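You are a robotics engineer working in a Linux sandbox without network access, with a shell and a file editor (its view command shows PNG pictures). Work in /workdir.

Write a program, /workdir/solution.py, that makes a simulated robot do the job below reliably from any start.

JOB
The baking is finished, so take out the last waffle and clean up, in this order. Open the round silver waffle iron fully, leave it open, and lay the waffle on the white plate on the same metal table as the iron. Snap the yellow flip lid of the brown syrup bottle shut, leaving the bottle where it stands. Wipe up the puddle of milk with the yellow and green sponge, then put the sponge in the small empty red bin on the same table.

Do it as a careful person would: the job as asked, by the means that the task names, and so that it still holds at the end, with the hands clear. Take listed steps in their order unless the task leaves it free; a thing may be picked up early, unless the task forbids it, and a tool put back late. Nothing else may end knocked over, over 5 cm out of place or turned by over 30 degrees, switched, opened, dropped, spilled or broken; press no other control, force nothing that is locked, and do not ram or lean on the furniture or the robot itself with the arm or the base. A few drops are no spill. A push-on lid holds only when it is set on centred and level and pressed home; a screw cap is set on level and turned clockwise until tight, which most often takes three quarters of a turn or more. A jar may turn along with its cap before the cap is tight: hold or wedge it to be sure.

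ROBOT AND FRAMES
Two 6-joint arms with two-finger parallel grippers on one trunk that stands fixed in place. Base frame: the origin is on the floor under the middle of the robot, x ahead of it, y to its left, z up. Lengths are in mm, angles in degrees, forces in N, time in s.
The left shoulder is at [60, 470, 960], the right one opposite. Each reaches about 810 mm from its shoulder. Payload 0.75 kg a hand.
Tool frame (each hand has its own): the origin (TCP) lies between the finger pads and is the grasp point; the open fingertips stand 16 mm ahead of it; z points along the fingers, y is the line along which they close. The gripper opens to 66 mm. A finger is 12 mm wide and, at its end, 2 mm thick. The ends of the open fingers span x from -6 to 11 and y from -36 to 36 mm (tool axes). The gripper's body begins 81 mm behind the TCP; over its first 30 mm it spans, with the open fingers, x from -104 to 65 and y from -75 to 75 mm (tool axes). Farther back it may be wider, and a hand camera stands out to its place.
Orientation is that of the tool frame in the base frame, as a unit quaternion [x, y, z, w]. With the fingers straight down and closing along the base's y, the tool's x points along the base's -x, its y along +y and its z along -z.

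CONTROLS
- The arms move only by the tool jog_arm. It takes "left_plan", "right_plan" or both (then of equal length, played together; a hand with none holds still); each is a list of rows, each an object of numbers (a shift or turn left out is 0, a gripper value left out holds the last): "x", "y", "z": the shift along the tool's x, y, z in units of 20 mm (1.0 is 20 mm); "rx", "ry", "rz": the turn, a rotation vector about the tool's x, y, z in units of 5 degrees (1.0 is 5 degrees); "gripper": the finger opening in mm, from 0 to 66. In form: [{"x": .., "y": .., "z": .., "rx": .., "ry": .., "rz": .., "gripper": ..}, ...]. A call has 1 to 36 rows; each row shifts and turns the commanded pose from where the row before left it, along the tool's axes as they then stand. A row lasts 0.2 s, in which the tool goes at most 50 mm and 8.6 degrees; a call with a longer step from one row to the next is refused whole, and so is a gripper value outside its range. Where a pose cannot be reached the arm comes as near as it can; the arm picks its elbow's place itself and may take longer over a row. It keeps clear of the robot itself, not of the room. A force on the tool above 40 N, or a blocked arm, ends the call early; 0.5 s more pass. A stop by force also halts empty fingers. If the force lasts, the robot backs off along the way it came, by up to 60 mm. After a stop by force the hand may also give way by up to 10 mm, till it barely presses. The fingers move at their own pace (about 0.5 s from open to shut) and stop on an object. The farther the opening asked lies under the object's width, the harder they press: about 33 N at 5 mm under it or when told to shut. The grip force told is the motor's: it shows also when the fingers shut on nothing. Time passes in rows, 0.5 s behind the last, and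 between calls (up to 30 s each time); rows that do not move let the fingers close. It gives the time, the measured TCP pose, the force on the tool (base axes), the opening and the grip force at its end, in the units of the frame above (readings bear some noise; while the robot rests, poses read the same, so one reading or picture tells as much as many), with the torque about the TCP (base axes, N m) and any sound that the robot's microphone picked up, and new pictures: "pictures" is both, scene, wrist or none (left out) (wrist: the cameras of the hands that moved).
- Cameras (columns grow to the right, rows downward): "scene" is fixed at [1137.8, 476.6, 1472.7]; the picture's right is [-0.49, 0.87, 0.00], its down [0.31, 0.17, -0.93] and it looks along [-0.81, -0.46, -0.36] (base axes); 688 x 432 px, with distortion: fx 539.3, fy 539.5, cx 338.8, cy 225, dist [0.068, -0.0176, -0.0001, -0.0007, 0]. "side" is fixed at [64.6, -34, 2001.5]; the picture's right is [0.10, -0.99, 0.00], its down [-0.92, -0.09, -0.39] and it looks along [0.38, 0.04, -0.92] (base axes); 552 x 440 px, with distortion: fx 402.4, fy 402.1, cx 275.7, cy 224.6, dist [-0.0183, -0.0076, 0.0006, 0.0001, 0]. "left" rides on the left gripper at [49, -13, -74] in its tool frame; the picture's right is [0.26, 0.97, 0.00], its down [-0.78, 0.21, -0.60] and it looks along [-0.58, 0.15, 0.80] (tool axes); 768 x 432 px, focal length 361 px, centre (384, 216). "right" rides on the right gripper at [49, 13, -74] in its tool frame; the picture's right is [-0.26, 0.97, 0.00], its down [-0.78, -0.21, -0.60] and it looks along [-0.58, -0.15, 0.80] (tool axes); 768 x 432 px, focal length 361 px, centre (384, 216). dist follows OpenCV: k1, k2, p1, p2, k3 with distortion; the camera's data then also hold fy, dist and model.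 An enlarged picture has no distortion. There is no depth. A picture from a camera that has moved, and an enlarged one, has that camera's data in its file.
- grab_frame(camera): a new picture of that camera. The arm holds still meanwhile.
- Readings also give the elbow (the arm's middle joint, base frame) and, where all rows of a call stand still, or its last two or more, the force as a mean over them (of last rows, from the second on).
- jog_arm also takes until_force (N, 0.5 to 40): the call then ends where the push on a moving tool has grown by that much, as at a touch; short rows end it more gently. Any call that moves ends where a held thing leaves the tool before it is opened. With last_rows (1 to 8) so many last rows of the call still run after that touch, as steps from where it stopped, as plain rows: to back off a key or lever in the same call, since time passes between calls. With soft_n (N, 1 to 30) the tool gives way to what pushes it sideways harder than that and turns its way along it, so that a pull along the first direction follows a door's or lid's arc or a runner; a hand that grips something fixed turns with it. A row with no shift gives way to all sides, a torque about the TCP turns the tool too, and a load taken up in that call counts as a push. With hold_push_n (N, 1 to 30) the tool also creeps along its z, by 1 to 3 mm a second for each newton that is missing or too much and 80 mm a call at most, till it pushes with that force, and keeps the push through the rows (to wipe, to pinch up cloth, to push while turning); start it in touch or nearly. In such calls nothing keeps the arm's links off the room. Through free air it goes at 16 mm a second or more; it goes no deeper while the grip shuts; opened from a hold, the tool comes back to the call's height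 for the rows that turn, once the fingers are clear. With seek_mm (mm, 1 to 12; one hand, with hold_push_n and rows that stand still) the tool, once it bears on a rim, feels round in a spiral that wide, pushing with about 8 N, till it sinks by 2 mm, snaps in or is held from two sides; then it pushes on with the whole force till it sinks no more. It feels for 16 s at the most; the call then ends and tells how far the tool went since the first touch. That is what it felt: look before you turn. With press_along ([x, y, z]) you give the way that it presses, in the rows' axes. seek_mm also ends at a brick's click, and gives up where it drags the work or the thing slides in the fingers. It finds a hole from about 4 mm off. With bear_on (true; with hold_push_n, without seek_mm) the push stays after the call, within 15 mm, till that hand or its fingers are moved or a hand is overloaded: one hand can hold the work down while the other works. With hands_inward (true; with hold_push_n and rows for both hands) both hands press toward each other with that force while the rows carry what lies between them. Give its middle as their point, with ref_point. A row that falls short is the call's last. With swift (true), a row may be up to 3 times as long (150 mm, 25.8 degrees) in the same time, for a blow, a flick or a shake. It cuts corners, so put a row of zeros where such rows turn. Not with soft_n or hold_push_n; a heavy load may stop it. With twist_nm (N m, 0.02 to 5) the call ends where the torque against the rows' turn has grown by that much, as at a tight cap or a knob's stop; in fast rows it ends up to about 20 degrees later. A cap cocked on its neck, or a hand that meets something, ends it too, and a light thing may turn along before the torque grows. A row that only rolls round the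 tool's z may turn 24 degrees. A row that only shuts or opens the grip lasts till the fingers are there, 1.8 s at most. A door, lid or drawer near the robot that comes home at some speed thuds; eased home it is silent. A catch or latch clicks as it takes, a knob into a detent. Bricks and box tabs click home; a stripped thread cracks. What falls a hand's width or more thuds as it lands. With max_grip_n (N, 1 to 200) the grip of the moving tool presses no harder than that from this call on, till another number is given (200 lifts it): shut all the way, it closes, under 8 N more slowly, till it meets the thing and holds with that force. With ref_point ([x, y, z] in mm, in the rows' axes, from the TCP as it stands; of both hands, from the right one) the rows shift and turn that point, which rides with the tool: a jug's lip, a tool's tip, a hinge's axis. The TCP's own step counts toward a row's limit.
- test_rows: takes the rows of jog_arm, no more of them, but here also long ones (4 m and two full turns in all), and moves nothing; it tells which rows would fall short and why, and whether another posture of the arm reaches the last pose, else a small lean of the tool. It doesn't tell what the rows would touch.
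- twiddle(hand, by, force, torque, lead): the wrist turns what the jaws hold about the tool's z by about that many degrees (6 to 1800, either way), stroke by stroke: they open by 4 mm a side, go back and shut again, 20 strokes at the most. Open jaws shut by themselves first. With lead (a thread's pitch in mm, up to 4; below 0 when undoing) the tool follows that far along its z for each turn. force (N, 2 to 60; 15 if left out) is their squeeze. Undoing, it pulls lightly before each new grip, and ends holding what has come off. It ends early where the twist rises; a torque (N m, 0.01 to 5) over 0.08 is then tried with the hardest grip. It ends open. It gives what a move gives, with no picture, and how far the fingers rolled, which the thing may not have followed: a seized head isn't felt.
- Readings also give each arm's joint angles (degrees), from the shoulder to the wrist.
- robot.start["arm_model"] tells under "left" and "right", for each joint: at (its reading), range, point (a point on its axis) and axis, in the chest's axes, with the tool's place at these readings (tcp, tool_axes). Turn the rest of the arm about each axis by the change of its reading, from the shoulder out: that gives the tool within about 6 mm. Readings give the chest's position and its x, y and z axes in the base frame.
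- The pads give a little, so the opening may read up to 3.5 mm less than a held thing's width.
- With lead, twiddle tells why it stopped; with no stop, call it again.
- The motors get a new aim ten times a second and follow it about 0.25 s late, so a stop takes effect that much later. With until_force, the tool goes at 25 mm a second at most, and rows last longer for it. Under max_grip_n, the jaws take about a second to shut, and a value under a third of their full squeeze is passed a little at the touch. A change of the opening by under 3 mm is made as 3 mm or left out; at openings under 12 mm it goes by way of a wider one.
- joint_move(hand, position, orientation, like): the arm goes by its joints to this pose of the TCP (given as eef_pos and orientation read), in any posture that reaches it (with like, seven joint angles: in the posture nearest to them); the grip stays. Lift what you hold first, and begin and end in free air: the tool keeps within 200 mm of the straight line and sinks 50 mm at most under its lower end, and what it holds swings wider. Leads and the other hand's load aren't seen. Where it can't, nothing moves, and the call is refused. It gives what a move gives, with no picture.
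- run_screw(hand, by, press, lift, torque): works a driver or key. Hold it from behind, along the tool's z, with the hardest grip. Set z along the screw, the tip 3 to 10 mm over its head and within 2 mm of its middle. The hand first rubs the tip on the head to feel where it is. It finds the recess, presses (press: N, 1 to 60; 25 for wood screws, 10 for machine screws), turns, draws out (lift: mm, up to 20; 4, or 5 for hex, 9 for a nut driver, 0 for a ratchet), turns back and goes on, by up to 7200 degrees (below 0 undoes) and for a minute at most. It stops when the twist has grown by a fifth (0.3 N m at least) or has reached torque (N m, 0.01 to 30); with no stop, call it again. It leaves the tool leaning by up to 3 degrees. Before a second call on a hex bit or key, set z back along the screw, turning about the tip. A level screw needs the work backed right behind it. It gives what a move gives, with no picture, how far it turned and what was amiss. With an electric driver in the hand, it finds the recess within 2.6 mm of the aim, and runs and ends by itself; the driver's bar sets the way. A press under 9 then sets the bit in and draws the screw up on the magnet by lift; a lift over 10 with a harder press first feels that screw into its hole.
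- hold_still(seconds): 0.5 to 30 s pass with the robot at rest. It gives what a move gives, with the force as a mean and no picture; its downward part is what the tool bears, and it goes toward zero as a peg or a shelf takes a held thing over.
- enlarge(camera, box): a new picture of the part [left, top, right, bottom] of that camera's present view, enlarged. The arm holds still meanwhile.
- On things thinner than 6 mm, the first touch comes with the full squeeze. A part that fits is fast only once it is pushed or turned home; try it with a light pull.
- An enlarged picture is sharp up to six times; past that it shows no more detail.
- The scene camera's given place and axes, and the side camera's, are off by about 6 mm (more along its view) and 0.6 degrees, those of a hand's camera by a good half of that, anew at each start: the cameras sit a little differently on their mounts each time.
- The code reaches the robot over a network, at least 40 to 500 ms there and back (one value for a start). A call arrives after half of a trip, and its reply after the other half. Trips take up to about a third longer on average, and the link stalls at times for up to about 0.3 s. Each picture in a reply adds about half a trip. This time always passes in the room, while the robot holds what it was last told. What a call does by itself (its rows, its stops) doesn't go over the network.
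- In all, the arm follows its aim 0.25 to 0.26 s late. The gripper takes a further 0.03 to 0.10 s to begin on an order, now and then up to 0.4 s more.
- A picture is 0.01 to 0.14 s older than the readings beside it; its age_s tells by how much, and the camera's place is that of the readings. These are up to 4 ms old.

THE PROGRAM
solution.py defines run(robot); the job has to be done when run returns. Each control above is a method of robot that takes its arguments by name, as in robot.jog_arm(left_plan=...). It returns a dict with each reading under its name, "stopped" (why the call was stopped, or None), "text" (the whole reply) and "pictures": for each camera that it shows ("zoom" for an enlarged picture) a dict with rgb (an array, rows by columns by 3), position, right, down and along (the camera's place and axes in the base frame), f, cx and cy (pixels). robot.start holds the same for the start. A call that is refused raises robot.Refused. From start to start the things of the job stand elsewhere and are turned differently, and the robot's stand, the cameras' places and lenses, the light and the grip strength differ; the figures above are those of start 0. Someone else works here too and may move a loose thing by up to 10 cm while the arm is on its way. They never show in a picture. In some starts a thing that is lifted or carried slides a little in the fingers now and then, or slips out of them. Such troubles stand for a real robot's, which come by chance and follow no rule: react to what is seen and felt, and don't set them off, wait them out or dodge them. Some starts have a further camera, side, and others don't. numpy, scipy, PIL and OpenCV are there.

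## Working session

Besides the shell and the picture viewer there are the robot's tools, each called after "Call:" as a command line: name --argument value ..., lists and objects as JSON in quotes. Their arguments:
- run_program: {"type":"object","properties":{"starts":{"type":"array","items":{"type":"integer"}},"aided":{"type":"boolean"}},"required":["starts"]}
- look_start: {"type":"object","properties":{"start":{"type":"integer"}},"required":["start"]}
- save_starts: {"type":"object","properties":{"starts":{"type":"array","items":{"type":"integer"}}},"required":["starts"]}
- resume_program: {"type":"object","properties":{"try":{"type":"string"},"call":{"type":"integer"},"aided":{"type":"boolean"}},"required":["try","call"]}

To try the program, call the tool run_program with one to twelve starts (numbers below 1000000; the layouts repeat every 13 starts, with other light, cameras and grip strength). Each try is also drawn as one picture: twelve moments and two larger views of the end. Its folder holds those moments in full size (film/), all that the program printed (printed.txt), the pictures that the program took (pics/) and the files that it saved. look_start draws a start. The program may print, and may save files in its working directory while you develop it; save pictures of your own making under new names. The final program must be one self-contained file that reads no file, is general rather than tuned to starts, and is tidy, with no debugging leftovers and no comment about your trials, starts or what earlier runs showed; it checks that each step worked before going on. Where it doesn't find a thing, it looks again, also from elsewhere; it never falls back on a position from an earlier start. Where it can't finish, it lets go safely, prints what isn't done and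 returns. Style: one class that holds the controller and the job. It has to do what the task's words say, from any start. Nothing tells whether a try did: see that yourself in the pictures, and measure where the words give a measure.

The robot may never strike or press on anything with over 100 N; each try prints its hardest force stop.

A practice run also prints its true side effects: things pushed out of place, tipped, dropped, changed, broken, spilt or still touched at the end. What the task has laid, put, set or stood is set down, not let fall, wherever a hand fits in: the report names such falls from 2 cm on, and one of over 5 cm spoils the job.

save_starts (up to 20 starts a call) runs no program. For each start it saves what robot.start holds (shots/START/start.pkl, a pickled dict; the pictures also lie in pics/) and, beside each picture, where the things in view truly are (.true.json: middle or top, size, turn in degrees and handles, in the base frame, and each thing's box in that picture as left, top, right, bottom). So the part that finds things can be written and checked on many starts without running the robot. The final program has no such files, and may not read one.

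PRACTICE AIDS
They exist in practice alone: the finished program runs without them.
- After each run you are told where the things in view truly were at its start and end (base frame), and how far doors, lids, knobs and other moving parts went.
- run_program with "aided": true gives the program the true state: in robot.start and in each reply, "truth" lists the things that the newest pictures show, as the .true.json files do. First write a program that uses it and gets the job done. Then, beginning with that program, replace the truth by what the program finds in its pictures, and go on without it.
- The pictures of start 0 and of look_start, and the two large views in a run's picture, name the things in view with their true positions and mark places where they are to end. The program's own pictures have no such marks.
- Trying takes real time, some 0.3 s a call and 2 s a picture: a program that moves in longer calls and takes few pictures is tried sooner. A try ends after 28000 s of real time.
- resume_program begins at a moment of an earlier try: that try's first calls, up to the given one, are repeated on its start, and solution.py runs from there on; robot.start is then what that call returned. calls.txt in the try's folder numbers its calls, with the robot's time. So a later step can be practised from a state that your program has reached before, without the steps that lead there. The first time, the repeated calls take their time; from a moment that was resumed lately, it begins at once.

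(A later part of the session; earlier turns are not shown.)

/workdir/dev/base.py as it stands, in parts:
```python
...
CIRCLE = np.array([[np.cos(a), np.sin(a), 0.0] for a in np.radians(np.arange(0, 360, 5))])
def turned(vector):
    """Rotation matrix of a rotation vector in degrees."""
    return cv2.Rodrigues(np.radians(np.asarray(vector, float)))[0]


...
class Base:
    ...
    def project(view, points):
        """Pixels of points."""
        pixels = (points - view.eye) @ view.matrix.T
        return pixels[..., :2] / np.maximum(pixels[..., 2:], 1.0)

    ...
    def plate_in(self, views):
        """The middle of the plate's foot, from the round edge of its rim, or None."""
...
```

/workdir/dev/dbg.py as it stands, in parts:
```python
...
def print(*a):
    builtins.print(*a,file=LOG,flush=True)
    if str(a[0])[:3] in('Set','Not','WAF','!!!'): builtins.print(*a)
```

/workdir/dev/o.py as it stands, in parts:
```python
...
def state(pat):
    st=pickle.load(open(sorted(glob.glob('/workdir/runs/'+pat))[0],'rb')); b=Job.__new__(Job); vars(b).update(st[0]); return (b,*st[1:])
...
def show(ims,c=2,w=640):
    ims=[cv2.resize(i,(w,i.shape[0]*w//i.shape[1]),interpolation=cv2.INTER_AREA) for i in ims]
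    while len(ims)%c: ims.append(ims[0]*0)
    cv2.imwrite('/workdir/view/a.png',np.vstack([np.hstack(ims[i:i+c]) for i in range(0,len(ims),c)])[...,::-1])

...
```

```bash
cd /workdir; cat dev/job.py
```

```text
class Job(Base):
    # ------------------------------------------------------------------- looking

    def look_at(self, hand, target, distance, azimuth, pitch=90, roll=0):
        """Look at a point, between the fingers or past what they hold, leaning the hand if it cannot get there."""
        place, facing = self.lens(hand)
        sight = place + distance * facing @ ([0.53, -0.33, 0.78] if self.held[hand] else [0.0, -0.2, 0.98])
        for lean in range(0, 40, 6):
            axes = tool(azimuth, pitch - lean, roll)
            way = [(target - axes @ sight, axes)]
            if self.can_follow(hand, way):
                self.move(hand, way)
                break
        return self.look(hand)

    def tour(self, hand, places):
        """Views from places high above the table."""
        self.rise(hand)
        views = []
        for place in places:
            self.visit(hand, place)
            views.append(self.look(hand))
        return views

    def find(self, hand, name, finder, height, stations):
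        """Look closely where a thing was last seen; if it is not there, search the table for it."""
        for _ in range(3):
            if self.seen.get(name):
                target = self.seen[name].foot + height * UP
                views = [self.look_at(hand, target, *station) for station in stations]
                self.seen[name] = found = finder(views)
                if found and apart(found.foot, target) < 40:
                    found.views = views
                    return found
            if not self.seen.get(name):
                self.seen[name] = finder(self.tour(hand, SURVEY[hand][:5]))
        raise Setback(f"the {name} was not found")

    def iron_in(self, views):
        """The shut iron's hinge, middle and yaw, from the two lamps on its lid, or None."""
        red, green = self.lamp_place(views, 1), self.lamp_place(views, -1)
        if red is None or green is None or abs(np.linalg.norm(red - green) - 36.5) > 4:
            return None
        yaw = azimuth_of(red - green) - 90
        hinge = (red + green) / 2 + 182.5 * heading(yaw) - 38.3 * UP
        return SimpleNamespace(hinge=hinge, yaw=yaw, foot=hinge - 116 * heading(yaw) - 56 * UP)

    def look_around(self):
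        """Calibrate both arms on views of the table, and find the things on it."""
        irons = {}
        for hand in HANDS:
            views = self.tour(hand, SURVEY[hand])
            self.calibrate(hand, views)
            irons[hand] = self.iron_in(views)
            if not irons[hand]:
                raise Setback("the waffle iron was not found")
            self.park("left")
        self.iron = irons["right"]
        self.table = self.iron.foot[2]
        self.shift["left"] += self.iron.foot - irons["left"].foot
        self.seen = {thing.name: self.locate(thing, views[:9]) for thing in (CAP, SPONGE, BIN)}
        self.puddle = self.puddle_in(views[:5])
        self.keep('A',views)

    # ------------------------------------------------------------ iron and waffle

    def open_iron(self, again):
        """Lift the lid by its handle with one finger until it leans back on its stop."""
        if again:
            self.iron = self.iron_in(self.tour("right", SURVEY["right"][4:])) or self.iron
        iron, tip = self.iron, fingertip(66)

        def under_handle(angle, radius):
            arm = radius * (np.sin(np.radians(angle)) * UP - np.cos(np.radians(angle)) * heading(iron.yaw))
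            axes = tool(iron.yaw + np.interp(angle, [30, 80], [5, 32]), np.interp(angle, [0, 45, 100], [10, 25, 15]), -90)
            return iron.hinge + arm + 22 * heading(iron.yaw + 90), axes

        before, axes = under_handle(0, 285)
        self.reach("right", tip, [(before + 190 * UP - 20 * heading(iron.yaw), axes), (before, axes)])
        self.settle("right")
        self.reach("right", tip, [under_handle(0, 250)], step=8, free=False)
        extra = 0.0
        for angle in (6, 14, 26, 38, 50, 62, 74, 84, 93, 102):
            self.reach("right", tip, [under_handle(angle, 251 + extra)], step=14, free=False)
            arm = self.where("right", tip) - iron.hinge
            extra = np.clip(extra + 0.6 * (251 - np.hypot(arm @ heading(iron.yaw), arm[2])), -6, 6)
        end, axes = under_handle(102, 251)
        self.reach("right", tip, [(end + 30 * UP - 8 * heading(iron.yaw), axes),
                                  (end + 45 * UP - 100 * heading(iron.yaw + 30), axes)], step=15)
        self.park("right")

    def lead_tip(self, middle, azimuth, steps, **options):
        """Lead the left hand's lower fingertip through steps of (inward, up, pitch, opening) about a point."""
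        for inward, up, pitch, opening in steps:
            way = [(middle + inward * heading(azimuth) + up * UP, tool(azimuth, pitch, -90))]
            self.reach("left", fingertip(opening), way, **{"step": 5, "turn": 2.5, "opening": opening, **options})
            self.wdbg(middle,azimuth,inward,up)

    def notch_of(self, view, waffle, near):
        """Azimuth, close to a given one, that leads into the waffle through a notch, and the radius there."""
        edge = self.outline(WAFFLE, view, waffle.foot + waffle.measures[0] * UP)
        inward = waffle.foot - self.at_height(view, edge, self.table + waffle.measures[0] - 5)
        radii = np.hypot(inward[:, 0], inward[:, 1])
        aside = (azimuth_of(inward.T) - near + 180) % 360 - 180
        best = np.argmin(np.where(np.abs(aside) < 20, radii, np.inf))
        return near + aside[best], radii[best]

    def draw_over_rim(self, middle, azimuth, radius):
        """Pinch the waffle's edge and draw it out over the iron's rim; gives where its middle is then."""
        lead = partial(self.lead_tip, middle, azimuth)
        lead([(-radius - 8, 60, 42, 40), (-radius - 8, 24, 55, 40)], step=25)
        self.settle("left")
        lead([(-radius - 4, -2, 55, 40), (-66, -3, 55, 40), (-56, -2, 42, 40), (-56, -2, 42, 29), (-56, -2, 42, 19)], free=False)
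        self.grasp("left", "waffle", 4.5, 4)
        lead([(-58, 16, 42, 4.5), (-80, 24, 44, 4.5), (-136, 24, 48, 4.5)])
        self.release("left", 18)
        lead([(-139, 17, 50, 38), (-146, 9, 50, 66)], free=False)
        return middle - 67 * heading(azimuth)

    def lift_waffle(self, middle):
        """Take a deep hold of the waffle where it hangs over, and lift it."""
        lead = partial(self.lead_tip, middle, self.bearing("left", middle) - 16)
        lead([(-93, -8, 42, 66), (-59, -8, 42, 66)])
        lead([(-58, -1, 42, 48), (-57, 7, 42, 32), (-57, 12, 42, 19)], free=False)
        self.grasp("left", "waffle", 6.5, 6)
        lead([(-52, 60, 42, 6.5), (-44, 138, 42, 6.5)], step=10)

    def lay_waffle(self, plate):
        """Set the waffle's far edge on the plate, lower the rest and draw the finger out from under it."""
        lead = partial(self.lead_tip, plate, self.bearing("left", plate) - 18)
        lead([(2, 170, 42, 6.5), (2, 125, 42, 6.5), (-18, 95, 42, 6.5), (-42, 60, 42, 6.5), (-53, 30, 42, 6.5), (-53, 19, 42, 6.5)], step=9)
        self.release("left", 18)
        lead([(-57, 14, 45, 34), (-70, 15, 55, 34), (-84, 20, 62, 34), (-98, 29, 62, 34), (-115, 70, 55, 34)], free=False)
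        lead([(-120, 150, 60, 66)], step=25)

    def serve_waffle(self, again):
        self.visit("left", (280, 130, 1150, -20, 90, 0))
        plate = self.plate_in([self.look("left")])
        V = [self.look_at("left", self.iron.foot + 56 * UP, *station) for station in ((300, -60, 75, -10), (230, -55, 60, -70))]
        waffle = self.locate(WAFFLE, V)
        self.keep('W',V,plate)
        if not waffle or abs(waffle.measures[0] - 54) > 4 or apart(waffle.foot, self.iron.foot) > 16:
            self.keep('F',[self.look_at("left", (self.iron.foot+plate.foot)/2, *s) for s in ((380,-60,75,-10),(380,-90,85,0),(380,-10,85,0))]); print('WAFFLE LOST'); self.park('left'); return
        middle = waffle.foot + 40 * UP
        self.lift_waffle(self.draw_over_rim(middle, *self.notch_of(V[1], waffle, self.bearing("left", middle))))
        self.lay_waffle(plate.foot)
        V = [self.look_at("left", plate.foot, *station) for station in ((330, -70, 80), (330, -15, 85))]
        waffle, plate = self.locate(WAFFLE, V), self.plate_in(V)
        self.keep('L',V)
        self.park("left")

    # -------------------------------------------------------------------- bottle

    def press_lid(self, cap):
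        """Swing the bottle's lid down with the shut fingers and press it; whether it clicked."""
        back, axes, tip = heading(cap.yaw), tool((cap.yaw + 60) % 180 - 60, 90), fingertip(0)
        angle = max(cap.measures[0], 15)

        def on_lid(angle):
            swing = turned(angle * np.cross(UP, back))
            return cap.foot + (19 + min(angle / 8, 5)) * back + 167 * UP + swing @ (7.3 * UP - 28 * back)

        behind = on_lid(angle + 20) + 14 * back
        self.reach("right", tip, [(behind + 70 * UP, axes), (behind, axes)], opening=0, step=20)
        self.settle("right")
        self.sounds = ""
        self.reach("right", tip, [(on_lid(part), axes) for part in np.linspace(angle, 14, 5)], step=4, free=False)
        for depth in (0, 5, 10, 16, 23):
            if "click" not in self.sounds:
                self.reach("right", tip, [(on_lid(0) - depth * UP, axes)], step=3, free=False)
        self.reach("right", tip, [(on_lid(0) + 15 * UP, axes)], step=4, free=False)
        self.reach("right", tip, [(on_lid(0) + 80 * UP, axes)], opening=66)
        return "click" in self.sounds

    def shut_bottle(self, again):
        find = partial(self.find, "right", CAP.name, partial(self.locate, CAP), CAP.height)
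        clicked = self.press_lid(find([(200, 10, 80), (170, 70, 88)]))
        if find([(170, 70, 88), (200, 10, 80)]).measures[0] > (12 if clicked else 0):
            raise Setback("the bottle's lid did not snap shut")

    # -------------------------------------------------------------------- sponge

    def sponge_pose(self, fit, near):
        """A fitted sponge's middle, its axes (along, across and up; the first near an azimuth), width and height."""
        height, roll, pitch = fit.measures
        quarters, halves = round(roll / 90), round((near - fit.yaw) / 180)
        axes = turned([0, 0, fit.yaw]) @ turned([0, pitch, 0]) @ turned([roll - 90 * quarters, 0, 0]) @ turned([0, 0, 180 * halves])
        flat, middle = quarters % 2 == 0, fit.foot + height * UP
        across, up = (62.5, 32.0) if flat else (32.0, 62.5)
        return SimpleNamespace(middle=middle, foot=middle - up / 2 * axes[:, 2], axes=axes, flat=flat, width=across, height=up)

    def sponge_near(self, middle, axes):
        """The sponge's pose, from a close look, if it is about where it should be."""
        yaw, pitch, roll = Rotation.from_matrix(axes).as_euler("ZYX", degrees=True)
        guess = [yaw, middle[2] - self.table, roll + (1 if self.sponge.flat else 91), pitch + 1]
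        view = self.look("right")
        view.hidden = self.fingers["right"]
        fit = self.locate(SPONGE, [view], middle, [guess])
        sponge = fit and self.sponge_pose(fit, yaw)
        if sponge: print('   off',(sponge.middle-middle)@axes,turn_of(axes.T @ sponge.axes))
        if not sponge or sponge.flat != self.sponge.flat or np.linalg.norm(sponge.middle - middle) > 18 \
                or np.linalg.norm(turn_of(axes.T @ sponge.axes)) > 20:
            raise Setback("the sponge is not where it should be")
        return sponge

    def held_sponge(self):
        """The pose of the sponge in the fingers."""
        axes = self.pose("right")[1] @ SPONGE_HOLD.T
        return self.sponge_near(self.where("right", fingertip(0)) + axes @ [10, 0, 18 - self.sponge.height / 2], axes)

    def lead_sponge(self, feet, axes, **options):
        """Move the right hand so that the foot of a sponge in its fingers goes through places."""
        way = [(foot + axes @ [-10, 0, self.sponge.height - 20], axes @ SPONGE_HOLD) for foot in feet]
        self.reach("right", fingertip(0), way, **options); self.sdbg('at',feet[-1])

    def straddle(self, sponge):
        """Get the fingertips, which barely span the sponge, past its edges: one pushes it while the other comes down."""
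        side = np.sign(sponge.axes[:, 1] @ (sponge.middle - self.iron.foot))

        def beside(outward, up, lean):
            return (sponge.middle + sponge.axes @ [-10, side * outward, 16 + up],
                    sponge.axes @ turned([-side * lean, 0, 0]) @ SPONGE_HOLD)

        self.reach("right", fingertip(66 * side), [beside(38, 8, 13), beside(38, -3.5, 13)], step=4, turn=3)
        self.settle("right")
        self.reach("right", fingertip(66 * side), [beside(32.5, -3.5, 13), beside(26, -3.5, 0)], step=2, turn=2, free=False)
        return self.sponge_near(sponge.middle - 8 * side * sponge.axes[:, 1], sponge.axes)

    def take_sponge(self):
        """Grasp the sponge across its width, or across its thickness if it stands on its side, and lift it."""
        fit = self.find("right", SPONGE.name, partial(self.locate, SPONGE), SPONGE.height, [(280, 0, 85), (280, 70, 85)])
        self.sponge = sponge = self.sponge_pose(fit, 30)
        self.lead_sponge([sponge.foot + 70 * UP, sponge.foot + 34 * sponge.axes[:, 2]], sponge.axes, opening=66, step=15)
        sponge = self.sponge_near(sponge.middle, sponge.axes)
        if sponge.flat:
            sponge = self.straddle(sponge)
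        self.lead_sponge([sponge.foot], sponge.axes, step=3, free=False)
        self.sponge_near(sponge.middle, sponge.axes)
        self.grasp("right", "sponge", 0.76 * sponge.width, 12)
        self.lead_sponge([sponge.foot + 22 * UP], sponge.axes, step=6)
        self.held_sponge()

    def shed_sponge(self):
        """Open the fingers; a sponge that stays wedged in them is squeezed until it rolls over and comes free."""
        for _ in range(4):
            self.release("right", 66)
            self.play("right", [{"gripper": 22}] * 10, max_grip_n=20)
            print('  shed',self.reading["right_opening"],self.reading["right_gripper_force"])
            if self.reading["right_gripper_force"] < 1.5:
                break

    def surroundings(self):
        """Points along the feet of the bin, the bottle and the iron."""
        tub = self.seen[BIN.name]
        walls = CIRCLE / np.abs(CIRCLE).max(1, keepdims=True) * [73, 38, 0] @ turned([0, 0, tub.yaw]).T
        return np.vstack([tub.foot + walls, self.seen[CAP.name].foot + 38 * CIRCLE, self.iron.foot + 110 * CIRCLE])

    def carry_sponge(self, place, axes):
        """Carry the sponge to above a place, no higher than it has to be."""
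        position, facing = self.pose("right")
        way = np.linspace(position, place, 20)[:, None]
        height = 22 if np.linalg.norm((way - self.surroundings())[..., :2], axis=2).min() > 50 else 72
        level = max(position[2], self.table + self.sponge.height + height - 5)
        self.move("right", [(np.r_[position[:2], level], facing)], step=10)
        self.lead_sponge([np.r_[place[:2], level + 5 - self.sponge.height], place + height * UP], axes, step=15, turn=5)

    def strokes(self, milk, axes, overlap):
        """A way for the sponge that covers the milk and overlaps the things around it by no more than so much."""
        milk, around, half = milk @ axes, self.surroundings() @ axes, np.array([48, self.sponge.width / 2])
        middle = (milk.min(0) + milk.max(0)) / 2
        swing = np.maximum(np.ptp(milk, axis=0) / 2 - [*(half - 25), 0], [16, 16, 0])
        shares = np.array([[a, b, 0] for a in np.linspace(0, 1, 11) for b in np.linspace(0, 1, 21)])
        loop = []
        for corner in swing * [[-1, 0, 0], [-1, 1, 0], [1, 1, 0], [1, 0, 0], [1, -1, 0], [-1, -1, 0]]:
            clear = [spot for spot in middle + corner * shares if np.all(np.any(np.abs(around - spot)[:, :2] > half - overlap, 1))]
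            loop.append(axes @ min(clear or [middle], key=partial(apart, middle + corner)))
        return np.array(loop + loop[:1] + loop[3:] + loop[::-1])

    def wipe_up(self, again):
        """Wipe over the puddle until no milk is seen; marks that outlast three wipes are taken for the table's own."""
        if self.puddle is None:
            self.puddle = self.puddle_in(self.tour("right", SURVEY["right"][:7]))
        if self.puddle is None:
            raise Setback("the puddle was not found")
        self.find("right", BIN.name, partial(self.locate, BIN), BIN.height, [(320, 10, 85)])
        self.keep('S')
        self.take_sponge()
        axes, milk, middle = turned([0, 0, self.iron.yaw + 90]), self.puddle, self.puddle.mean(0)
        for depth in (5, 7, 9):
            way = self.strokes(milk, axes, 2 * depth - 8)
            self.carry_sponge(way[0], axes)
            self.lead_sponge(way - depth * UP, axes, step=7, free=False)
            self.rise("right")
            views = [self.look_at("right", middle, 370, azimuth) for azimuth in (60, 25, -10)]
            left = self.milk_left_in(views)
            self.keep('D',views,self.puddle,None)
            if len(left) < 8:
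                return
            milk = np.vstack([self.puddle, left])
        puddle = self.puddle_in(views)
        if puddle is not None and apart(puddle.mean(0), middle) < 50:
            raise Setback("the milk is still there")

    def sponge_in_bin(self):
        """Whether the sponge shows through the bin's opening, and only there, from two sides."""
        tub = self.find("right", BIN.name, partial(self.locate, BIN), BIN.height, [(280, 70, 90), (280, 0, 90)])
        for view in tub.views:
            edge = self.at_height(view, self.outline(SPONGE, view, tub.foot + 36 * UP), self.table + 54)
            inside = np.all(np.abs((edge - tub.foot) @ turned([0, 0, tub.yaw]))[:, :2] < [82, 48], 1)
            print('   inbin',len(inside),inside.sum())
            if inside.sum() < max(20, 0.9 * len(inside)):
                return False
        return True

    def bin_sponge(self, again):
        """Lower the sponge into the bin end first, since the open fingers do not fit in beside it."""
        if not self.held["right"]:
            if self.sponge_in_bin():
                return
            self.take_sponge()
        before, views = self.seen[BIN.name], []
        axes = turned([0, 0, along(before.yaw)])
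        for back in (55, 0):
            self.carry_sponge(before.foot - back * axes[:, 0], axes)
            views.append(self.look("right"))
        self.held_sponge(); self.keep('H',views)
        tub = self.locate(BIN, views, before.foot + BIN.height * UP, [[along(before.yaw) + 1]])
        if not tub or apart(tub.foot, before.foot) > 35 or abs(tub.yaw - along(before.yaw)) > 20:
            raise Setback("the bin has moved")
        axes, floor = turned([0, 0, tub.yaw]), tub.foot + 4 * UP
        self.lead_sponge([floor + 64 * UP], axes, step=6)
        self.settle("right")
        if self.sponge.flat:
            self.lead_sponge([floor + 50 * UP], axes @ turned([0, 19, 0]), step=5, turn=3, free=False)
            for height, opening in ((33, 55), (35, 60), (40, 66)):
                self.lead_sponge([floor + height * UP], axes @ turned([0, 33, 0]), step=5, turn=3, free=False)
                self.release("right", opening); self.sdbg(opening)
            self.shed_sponge()
        else:
            self.lead_sponge([floor + 2 * UP], axes, step=5, free=False)
            self.release("right", 44)
        self.rise("right")
        self.release("right", 66)
        if not self.sponge_in_bin():
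            raise Setback("the sponge is not in the bin")

    # ------------------------------------------------------------------- the job

    def let_go(self, hand):
        """Set what a hand holds back where it was taken, open the fingers and rise."""
        if self.held[hand]:
            position, axes = self.held[hand].pose
            with suppress(Setback):
                self.move(hand, [(np.r_[position[:2], self.pose(hand)[0][2]], axes), (position, axes)], step=8, turn=4, free=False)
        self.release(hand, 66 if hand == "right" else max(20, self.reading["left_opening"]))
        position, axes = self.pose(hand)
        if hand == "right" and self.sponge and position[2] < self.table + 50:
            self.move(hand, [(position + 25 * UP, axes)], step=4, free=False)
            self.shed_sponge()
        self.rise(hand)
        self.release(hand, 66)

    def work(self):
        """Take the steps in their order, trying each anew after a setback."""
        steps = [("looking around", lambda again: self.look_around()), ("opening the waffle iron", self.open_iron),
                 ("laying the waffle on the plate", self.serve_waffle), ("shutting the bottle", self.shut_bottle),
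                 ("wiping up the milk", self.wipe_up), ("putting the sponge in the bin", self.bin_sponge)][self.first:]
        setbacks = 0
        while steps and setbacks < 5:
            try:
                steps[0][1](setbacks > 0)
                steps, setbacks = steps[1:], 0
            except (Setback, self.robot.Refused) as trouble:
                print(f"Setback in {steps[0][0]}: {trouble}")
                setbacks += 1
                for hand in HANDS:
                    with suppress(Setback, self.robot.Refused):
                        self.let_go(hand)
        for hand in HANDS:
            with suppress(Setback, self.robot.Refused):
                self.park(hand)
        if steps:
            print("Not done: " + ", ".join(name for name, _ in steps))
```

```bash
cd /workdir; cat dev/dbg.py; cat dev/e13.py; cat dev/o.py; cat dev/rp.py
```

```text
import pickle,glob
np.set_printoptions(precision=1,suppress=True,linewidth=200)
class X(Job):
    first=0; W=0; S=0
    def T(s,cam='side'):
        return {t['name']:t for t in s.robot.grab_frame(camera=cam).get('truth',[])}
    def wdbg(s,mid,az,*a):
        g=s.reading['left_opening']; t=s.where('left',fingertip(g))-mid; x=[]
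        if s.W: T=s.T('left'); w=T.get('waffle',{}); x=w.get('centre'),w.get('top_z'),T.get('waffle iron',{}).get('centre'),T.get('side plate',{}).get('centre')
        print('W',*np.round(a),'r %.0f z %.0f'%(t@heading(az),t[2]),g,s.reading['left_gripper_force'],*x)
    def sdbg(s,*a):
        x=[]
        if s.S: T=s.T('right'); w=T.get('sponge',{}); x=w.get('centre'),w.get('top_z'),T.get('small bin',{}).get('centre')
        print('S',*a,s.where('right',fingertip(0)),s.reading['right_opening'],s.reading['right_gripper_force'],*x)
    def look(s,hand):
        v=Job.look(s,hand); pickle.dump(v,open(f'view{s.reading["time"]:07.1f}.pkl','wb')); return v
    def keep(s,name,*extra):
        pickle.dump(({k:v for k,v in vars(s).items() if k!='robot'},*extra),open(f'state{name}{int(s.reading["time"])}.pkl','wb'))
def resumed(robot):
    for f in sorted(glob.glob(f'/workdir/runs/*/state?{int(robot.start["time"])}.pkl'))[::-1]:
        st=pickle.load(open(f,'rb'))
        if abs(st[0]['reading']['time']-robot.start['time'])<.15 and np.allclose(st[0]['reading']['left_eef_pos']+st[0]['reading']['right_eef_pos'],robot.start['left_eef_pos']+robot.start['right_eef_pos'],atol=1):
            b=X.__new__(X); vars(b).update(st[0]); b.robot=robot; return (b,*st[1:])
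    raise Exception('no state %s'%robot.start['time'])
import builtins
LOG=open('log.txt','w')
def print(*a):
    builtins.print(*a,file=LOG,flush=True)
    if str(a[0])[:3] in('Set','Not','WAF','!!!'): builtins.print(*a)
def pinch(s,w,pitch,push,g,F):
    az=s.bearing('left',w.foot)-16; P=(w.top-w.foot)@turned([0,0,az]); P=P[np.abs(P[:,1])<7]; r=P[:,0].min()
    h=np.median(P[P[:,0]<r+16,2])-12; edge=w.foot+r*heading(az)+max(h,0)*UP; print('edge',r,h)
    lead=partial(s.lead_tip,edge,az)
    lead([(-10,90,pitch,40),(-8,26,pitch,40)],step=25); s.settle('left')
    lead([(-5,-2,pitch,40),(push,-2,pitch,40),(push,-2,pitch,29),(push,-2,pitch,19)],free=False)
    s.grasp('left','waffle',g,F)
    lead([(push+3,20,42,g)]); lead([(push+12,70,42,g),(push+35,150,42,g)],step=10)
def lay(s,plate,g,out):
    lead = partial(s.lead_tip, plate, s.bearing("left", plate) - 18)
    lead([(a-out,b+c*out,42,g) for a,b,c in ((2,170,1),(2,125,1),(-18,95,.7),(-42,60,.3),(-53,30,0),(-53,21,0))], step=9)
    s.release("left", 18)
    lead([(-57-out, 15, 50, 34), (-84, 20, 62, 34), (-98, 29, 62, 34), (-115, 70, 55, 34)], free=False)
    lead([(-120, 150, 60, 66)], step=25)
def run(robot):
    s,V=resumed(robot); s.W=1
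    w=s.waffle_in(V); plate=np.array([408,132,s.table])
    for k,(pitch,push,g,F,dest) in enumerate(((45,8,0,5,plate),(45,8,0,5,plate+[10,200,0]),(45,8,0,5,plate+[0,80,0]),(50,8,0,5,plate),(55,8,0,5,plate))):
      try:
        print('---',pitch,push,g,F)
        pinch(s,w,pitch,push,g,F)
        if not hasattr(s,'pv'):
            s.pv=[]
            for a,b,p in ((2,185,42),(50,200,42),(60,220,60),(2,230,70)):
                with suppress(Setback): s.lead_tip(plate,s.bearing('left',plate)-18,[(a,b,p,g)],step=12,turn=4); s.pv.append(s.look('left'))
            s.keep('P',s.pv)
        lay(s,dest,g,20)
      except Setback as e:
        print('Setback',e); s.let_go('left'); dest=w.foot
      b=s.bearing('left',dest)
      V=[s.look_at('left',dest,*st) for st in ((330,b-25,80),(330,b+30,85))]; w=s.waffle_in(V); s.keep('L',V)
import sys,glob,pickle,os,builtins
import numpy as np,cv2
os.chdir('/tmp')
src=open('/workdir/dev/base.py').read()+open('/workdir/dev/job.py').read()
exec(src)
np.set_printoptions(precision=1,suppress=True,linewidth=200)
def state(pat):
    st=pickle.load(open(sorted(glob.glob('/workdir/runs/'+pat))[0],'rb')); b=Job.__new__(Job); vars(b).update(st[0]); return (b,*st[1:])
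def view(run,t): return pickle.load(open(glob.glob(f'/workdir/runs/{run}*/view{t:07.1f}.pkl')[0],'rb'))
def show(ims,c=2,w=640):
    ims=[cv2.resize(i,(w,i.shape[0]*w//i.shape[1]),interpolation=cv2.INTER_AREA) for i in ims]
    while len(ims)%c: ims.append(ims[0]*0)
    cv2.imwrite('/workdir/view/a.png',np.vstack([np.hstack(ims[i:i+c]) for i in range(0,len(ims),c)])[...,::-1])

def hid(s,v,held=False):
    v.hidden=s.fingers[v.hand]
    if held:
        dark = cv2.medianBlur(v.rgb.max(2), 5) < 0.25 * np.percentile(v.rgb, 98)
        v.hidden = cv2.dilate(np.uint8(dark) | s.coloured(v, SPONGE.colours), np.ones((11, 11))) > 0
    return v
def ov(s,thing,v,mid):
    im=v.rgb.copy(); im[v.hidden]=im[v.hidden]//2+np.uint8([0,0,60])
    for p in s.outline(thing,v,mid): cv2.circle(im,tuple(map(int,p)),1,(0,255,255),-1)
    return im
import sys,glob,pickle,re
for d in sorted(glob.glob('/workdir/runs/'+sys.argv[1])):
    L=open(d+'/calls.txt').read().splitlines(); out=[]
    for f in sorted(glob.glob(d+'/state*.pkl')):
        t=pickle.load(open(f,'rb'))[0]['reading']['time']
        out.append((f.split("state")[1][:-4],t,[l[:40] for l in L if re.search(r'\b%.1f\b'%t,l[:50])][:2]))
    print(d[14:],out)
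```

```bash
cd /workdir; sed -n 298,425p dev/base.py; cat dev/full.py
```

```text
    def check_hold(self, hand):
        """Tighten a grip that has gone slack; raises if it finds nothing."""
        held, force = self.held[hand], hand + "_gripper_force"
        if held and self.reading[force] < 1.2:
            self.play(hand, [{"gripper": held.opening}] * 2)
            if self.reading[force] < 1.2:
                self.held[hand] = None
                raise Setback(f"the {held.name} is not in the fingers")

    def release(self, hand, opening):
        """Open the fingers while the arm stands still."""
        self.held[hand] = None
        self.play(hand, [{"gripper": opening}] * 2)

    def can_follow(self, hand, way):
        """Whether a way is in reach without stretching the arm out."""
        try:
            return self.postures(hand, way)[-1][2] > 30
        except Setback:
            return False

    def postures(self, hand, way, step=35.0, turn=6.5):
        """Joint readings along straight lines through poses; raises if one is out of reach."""
        chain = [self.goal[hand]]
        start, facing = self.pose(hand, chain[0])
        for position, axes in way:
            swing = turn_of(facing.T @ axes)
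            count = int(max(np.linalg.norm(position - start) / step, np.linalg.norm(swing) / turn)) + 1
            for part in np.arange(1, count + 1) / count:
                chain.append(self.angles_for(hand, start + part * (position - start), facing @ turned(part * swing), chain[-1]))
            start, facing = np.array(position, float), axes
        return chain[1:]

    def settle(self, hand, within=1.2):
        """In free air, correct the command until the tool rests at its goal."""
        goal = self.goal[hand]
        for _ in range(5):
            angles = self.angles(hand)
            if np.linalg.norm(self.pose(hand, goal)[0] - self.pose(hand, angles)[0]) < within:
                break
            miss = goal - angles
            least = 0.7 * self.drag(hand, goal, miss)
            lead = self.lead[hand] + 0.8 * miss
            self.lead[hand] = np.where((np.abs(miss) > 0.12) & (np.sign(miss) * (least - lead) > 0), least, lead)
            if not self.play(hand, self.rows_to(hand, goal + self.lead[hand])):
                break

    # -------------------------------------------------------------------- vision

    def look(self, hand):
        """A new picture from a hand's camera, with the posture in which it was taken."""
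        self.reading.update(self.robot.hold_still(seconds=0.5))
        picture = self.robot.grab_frame(camera=hand)["pictures"][hand]
        view = SimpleNamespace(hand=hand, angles=self.angles(hand), rgb=picture["rgb"], hidden=self.fingers.get(hand))
        if self.held[hand]:
            dark = cv2.medianBlur(view.rgb.max(2), 5) < 0.25 * np.percentile(view.rgb, 98)
            view.hidden = cv2.dilate(np.uint8(dark) | self.coloured(view, SPONGE.colours), np.ones((11, 11))) > 0
        return self.placed(view)

    def lens(self, hand):
        """Calibrated place and axes of a hand's camera in the tool frame."""
        place, axes = self.mount[hand]
        return place + self.error[hand][6:9], axes @ turned(self.error[hand][9:12])

    def placed(self, view):
        """Give a view its camera's place and the matrix that takes directions to pixels."""
        position, axes = self.pose(view.hand, view.angles)
        place, facing = self.lens(view.hand)
        view.eye = position + axes @ place
        view.matrix = self.optics[view.hand] @ (axes @ facing).T
        return view

    @staticmethod
    def project(view, points):
        """Pixels of points."""
        pixels = (points - view.eye) @ view.matrix.T
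        return pixels[..., :2] / np.maximum(pixels[..., 2:], 1.0)

    @staticmethod
    def rays(view, pixels):
        """Unit directions through pixels."""
        back = np.linalg.inv(view.matrix)
        rays = pixels @ back[:, :2].T + back[:, 2]
        return rays / np.linalg.norm(rays, axis=-1, keepdims=True)

    def at_height(self, view, pixels, height):
        """The points at a height that pixels show."""
        rays = self.rays(view, pixels)
        return view.eye + rays * (height - view.eye[2]) / np.minimum(rays[..., 2:], -0.02)

    def gaps(self, one, other, pixels, partners):
        """By how many pixels the rays of matched features miss each other."""
        base = other.eye - one.eye
        first, second = self.rays(one, pixels), self.rays(other, partners)
        spread = np.sqrt((np.cross(base, first) ** 2 + np.cross(base, second) ** 2).sum(1))
        return self.optics[one.hand][0, 0] * (np.cross(base, first) * second).sum(1) / spread

    def matched_features(self, views):
        """Features that pairs of views share."""
        sift, found, pairs = cv2.SIFT_create(1500, contrastThreshold=0.02), [], []
        for view in views:
            grey = cv2.GaussianBlur(cv2.cvtColor(view.rgb, cv2.COLOR_RGB2GRAY), (0, 0), 0.7)
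            keys, marks = sift.detectAndCompute(grey, np.uint8(~view.hidden))
            if len(keys) < 10:
                continue
            pixels = np.array([key.pt for key in keys])
            for other, its_pixels, its_marks in found:
                best = [a for a, b in cv2.BFMatcher().knnMatch(marks, its_marks, 2) if a.distance < 0.7 * b.distance]
                here, there = pixels[[m.queryIdx for m in best]], its_pixels[[m.trainIdx for m in best]]
                likely = np.abs(self.gaps(view, other, here, there)) < 25
                if likely.sum() > 8:
                    pairs.append((view, other, here[likely], there[likely]))
            found.append((view, pixels, marks))
        return pairs

    def finger_corners(self, hand, views):
        """Mark the open fingers, which are dark in all views, and give the pixels of their corners."""
        bright = np.sort([view.rgb.max(2) for view in views], 0)[-2]
        dark = cv2.medianBlur(bright, 3) < 0.35 * np.median(bright)
        _, labels, stats, middles = cv2.connectedComponentsWithStats(np.uint8(dark))
        both = sorted(1 + np.argsort(stats[1:, 4])[-2:], key=lambda label: middles[label, 0])
        self.fingers[hand] = cv2.dilate(np.uint8(np.isin(labels, both)), np.ones((9, 9), np.uint8)) > 0
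        for view in views:
            view.hidden = self.fingers[hand]
        corners = []
        for label, inward in zip(both, (0.6, -0.6)):
            pixels = np.argwhere(labels == label)[:, ::-1]
def run(robot):
    X(robot).work()
```

```bash
cd /workdir; dev/mk; cat > /tmp/a.py <<'E'
exec(open('/workdir/dev/o.py').read())
s,V=state('044*/stateP*')
for v in V:
    print(v.eye); s.plate_in([v])
show([v.rgb for v in V],2,640)
E
python3 /tmp/a.py
```

```text
[ 341.4  161.4 1104.1]
   plate [720. 280.] 0.18 0.11
[ 364.3  115.5 1113.5]
   plate [412. 130.] 0.12 0.12
[ 381.2   85.5 1147.6]
   plate [412. 126.] 0.24 0.17
[ 360.1  126.  1166.4]
   plate [412. 126.] 0.39 0.17
```

View /workdir/view/a.png

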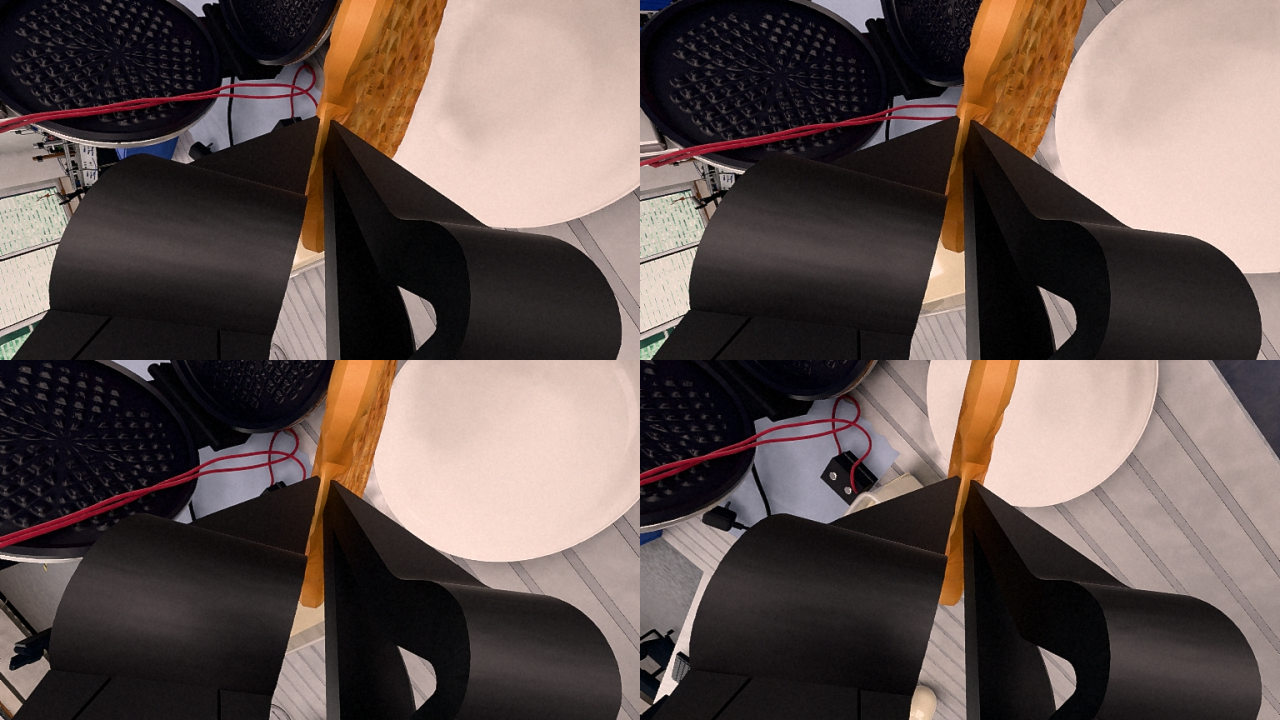

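```bash
cd /workdir; ls runs/039_start104 | head -80 | tr '\n' ' '; grep -i -m5 "lid\|iron" runs/039_start104/*.txt | head; cat > /tmp/a.py <<'E'
exec(open('/workdir/dev/o.py').read())
s,V,p=state('039_start104/stateW*')
ims=[]
for v in V:
    im=v.rgb.copy()
    for ang,c in ((90,(255,0,0)),(100,(0,255,0)),(110,(0,200,255))):
        ax=turned([0,0,s.iron.yaw])@turned([0,ang,0])
        for p in s.project(v,s.iron.hinge+(100*CIRCLE-[116,0,0])@ax.T): cv2.circle(im,tuple(map(int,p)),2,c,-1)
    ims.append(im)
show(ims,2,640)
E
python3 /tmp/a.py
```

```text
calls.txt film film.png log.txt pics printed.txt solution.py stateA102.pkl stateL221.pkl stateS258.pkl stateS310.pkl stateS347.pkl stateS404.pkl stateS458.pkl stateW145.pkl view00003.1.pkl view00006.4.pkl view00010.4.pkl view00014.0.pkl view00017.4.pkl view00020.6.pkl view00024.3.pkl view00028.6.pkl view00032.0.pkl view00035.8.pkl view00039.0.pkl view00054.4.pkl view00058.0.pkl view00061.8.pkl view00064.9.pkl view00068.2.pkl view00071.3.pkl view00075.0.pkl view00078.1.pkl view00082.1.pkl view00085.2.pkl view00088.7.pkl view00091.9.pkl view00137.0.pkl view00140.8.pkl view00145.3.pkl view00217.0.pkl view00221.2.pkl view00230.7.pkl view00235.1.pkl view00250.6.pkl view00255.0.pkl view00258.9.pkl view00262.4.pkl view00267.0.pkl view00278.3.pkl view00285.7.pkl view00289.7.pkl view00295.7.pkl view00310.9.pkl view00314.5.pkl view00319.2.pkl view00330.7.pkl view00334.6.pkl view00347.2.pkl view00350.7.pkl view00355.5.pkl view00367.4.pkl view00374.7.pkl view00378.6.pkl view00382.4.pkl view00389.6.pkl view00404.2.pkl view00407.8.pkl view00412.6.pkl view00425.0.pkl view00432.4.pkl view00436.2.pkl view00443.5.pkl view00458.1.pkl view00461.6.pkl view00466.2.pkl view00478.0.pkl view00483.8.pkl view00487.6.pkl 
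```

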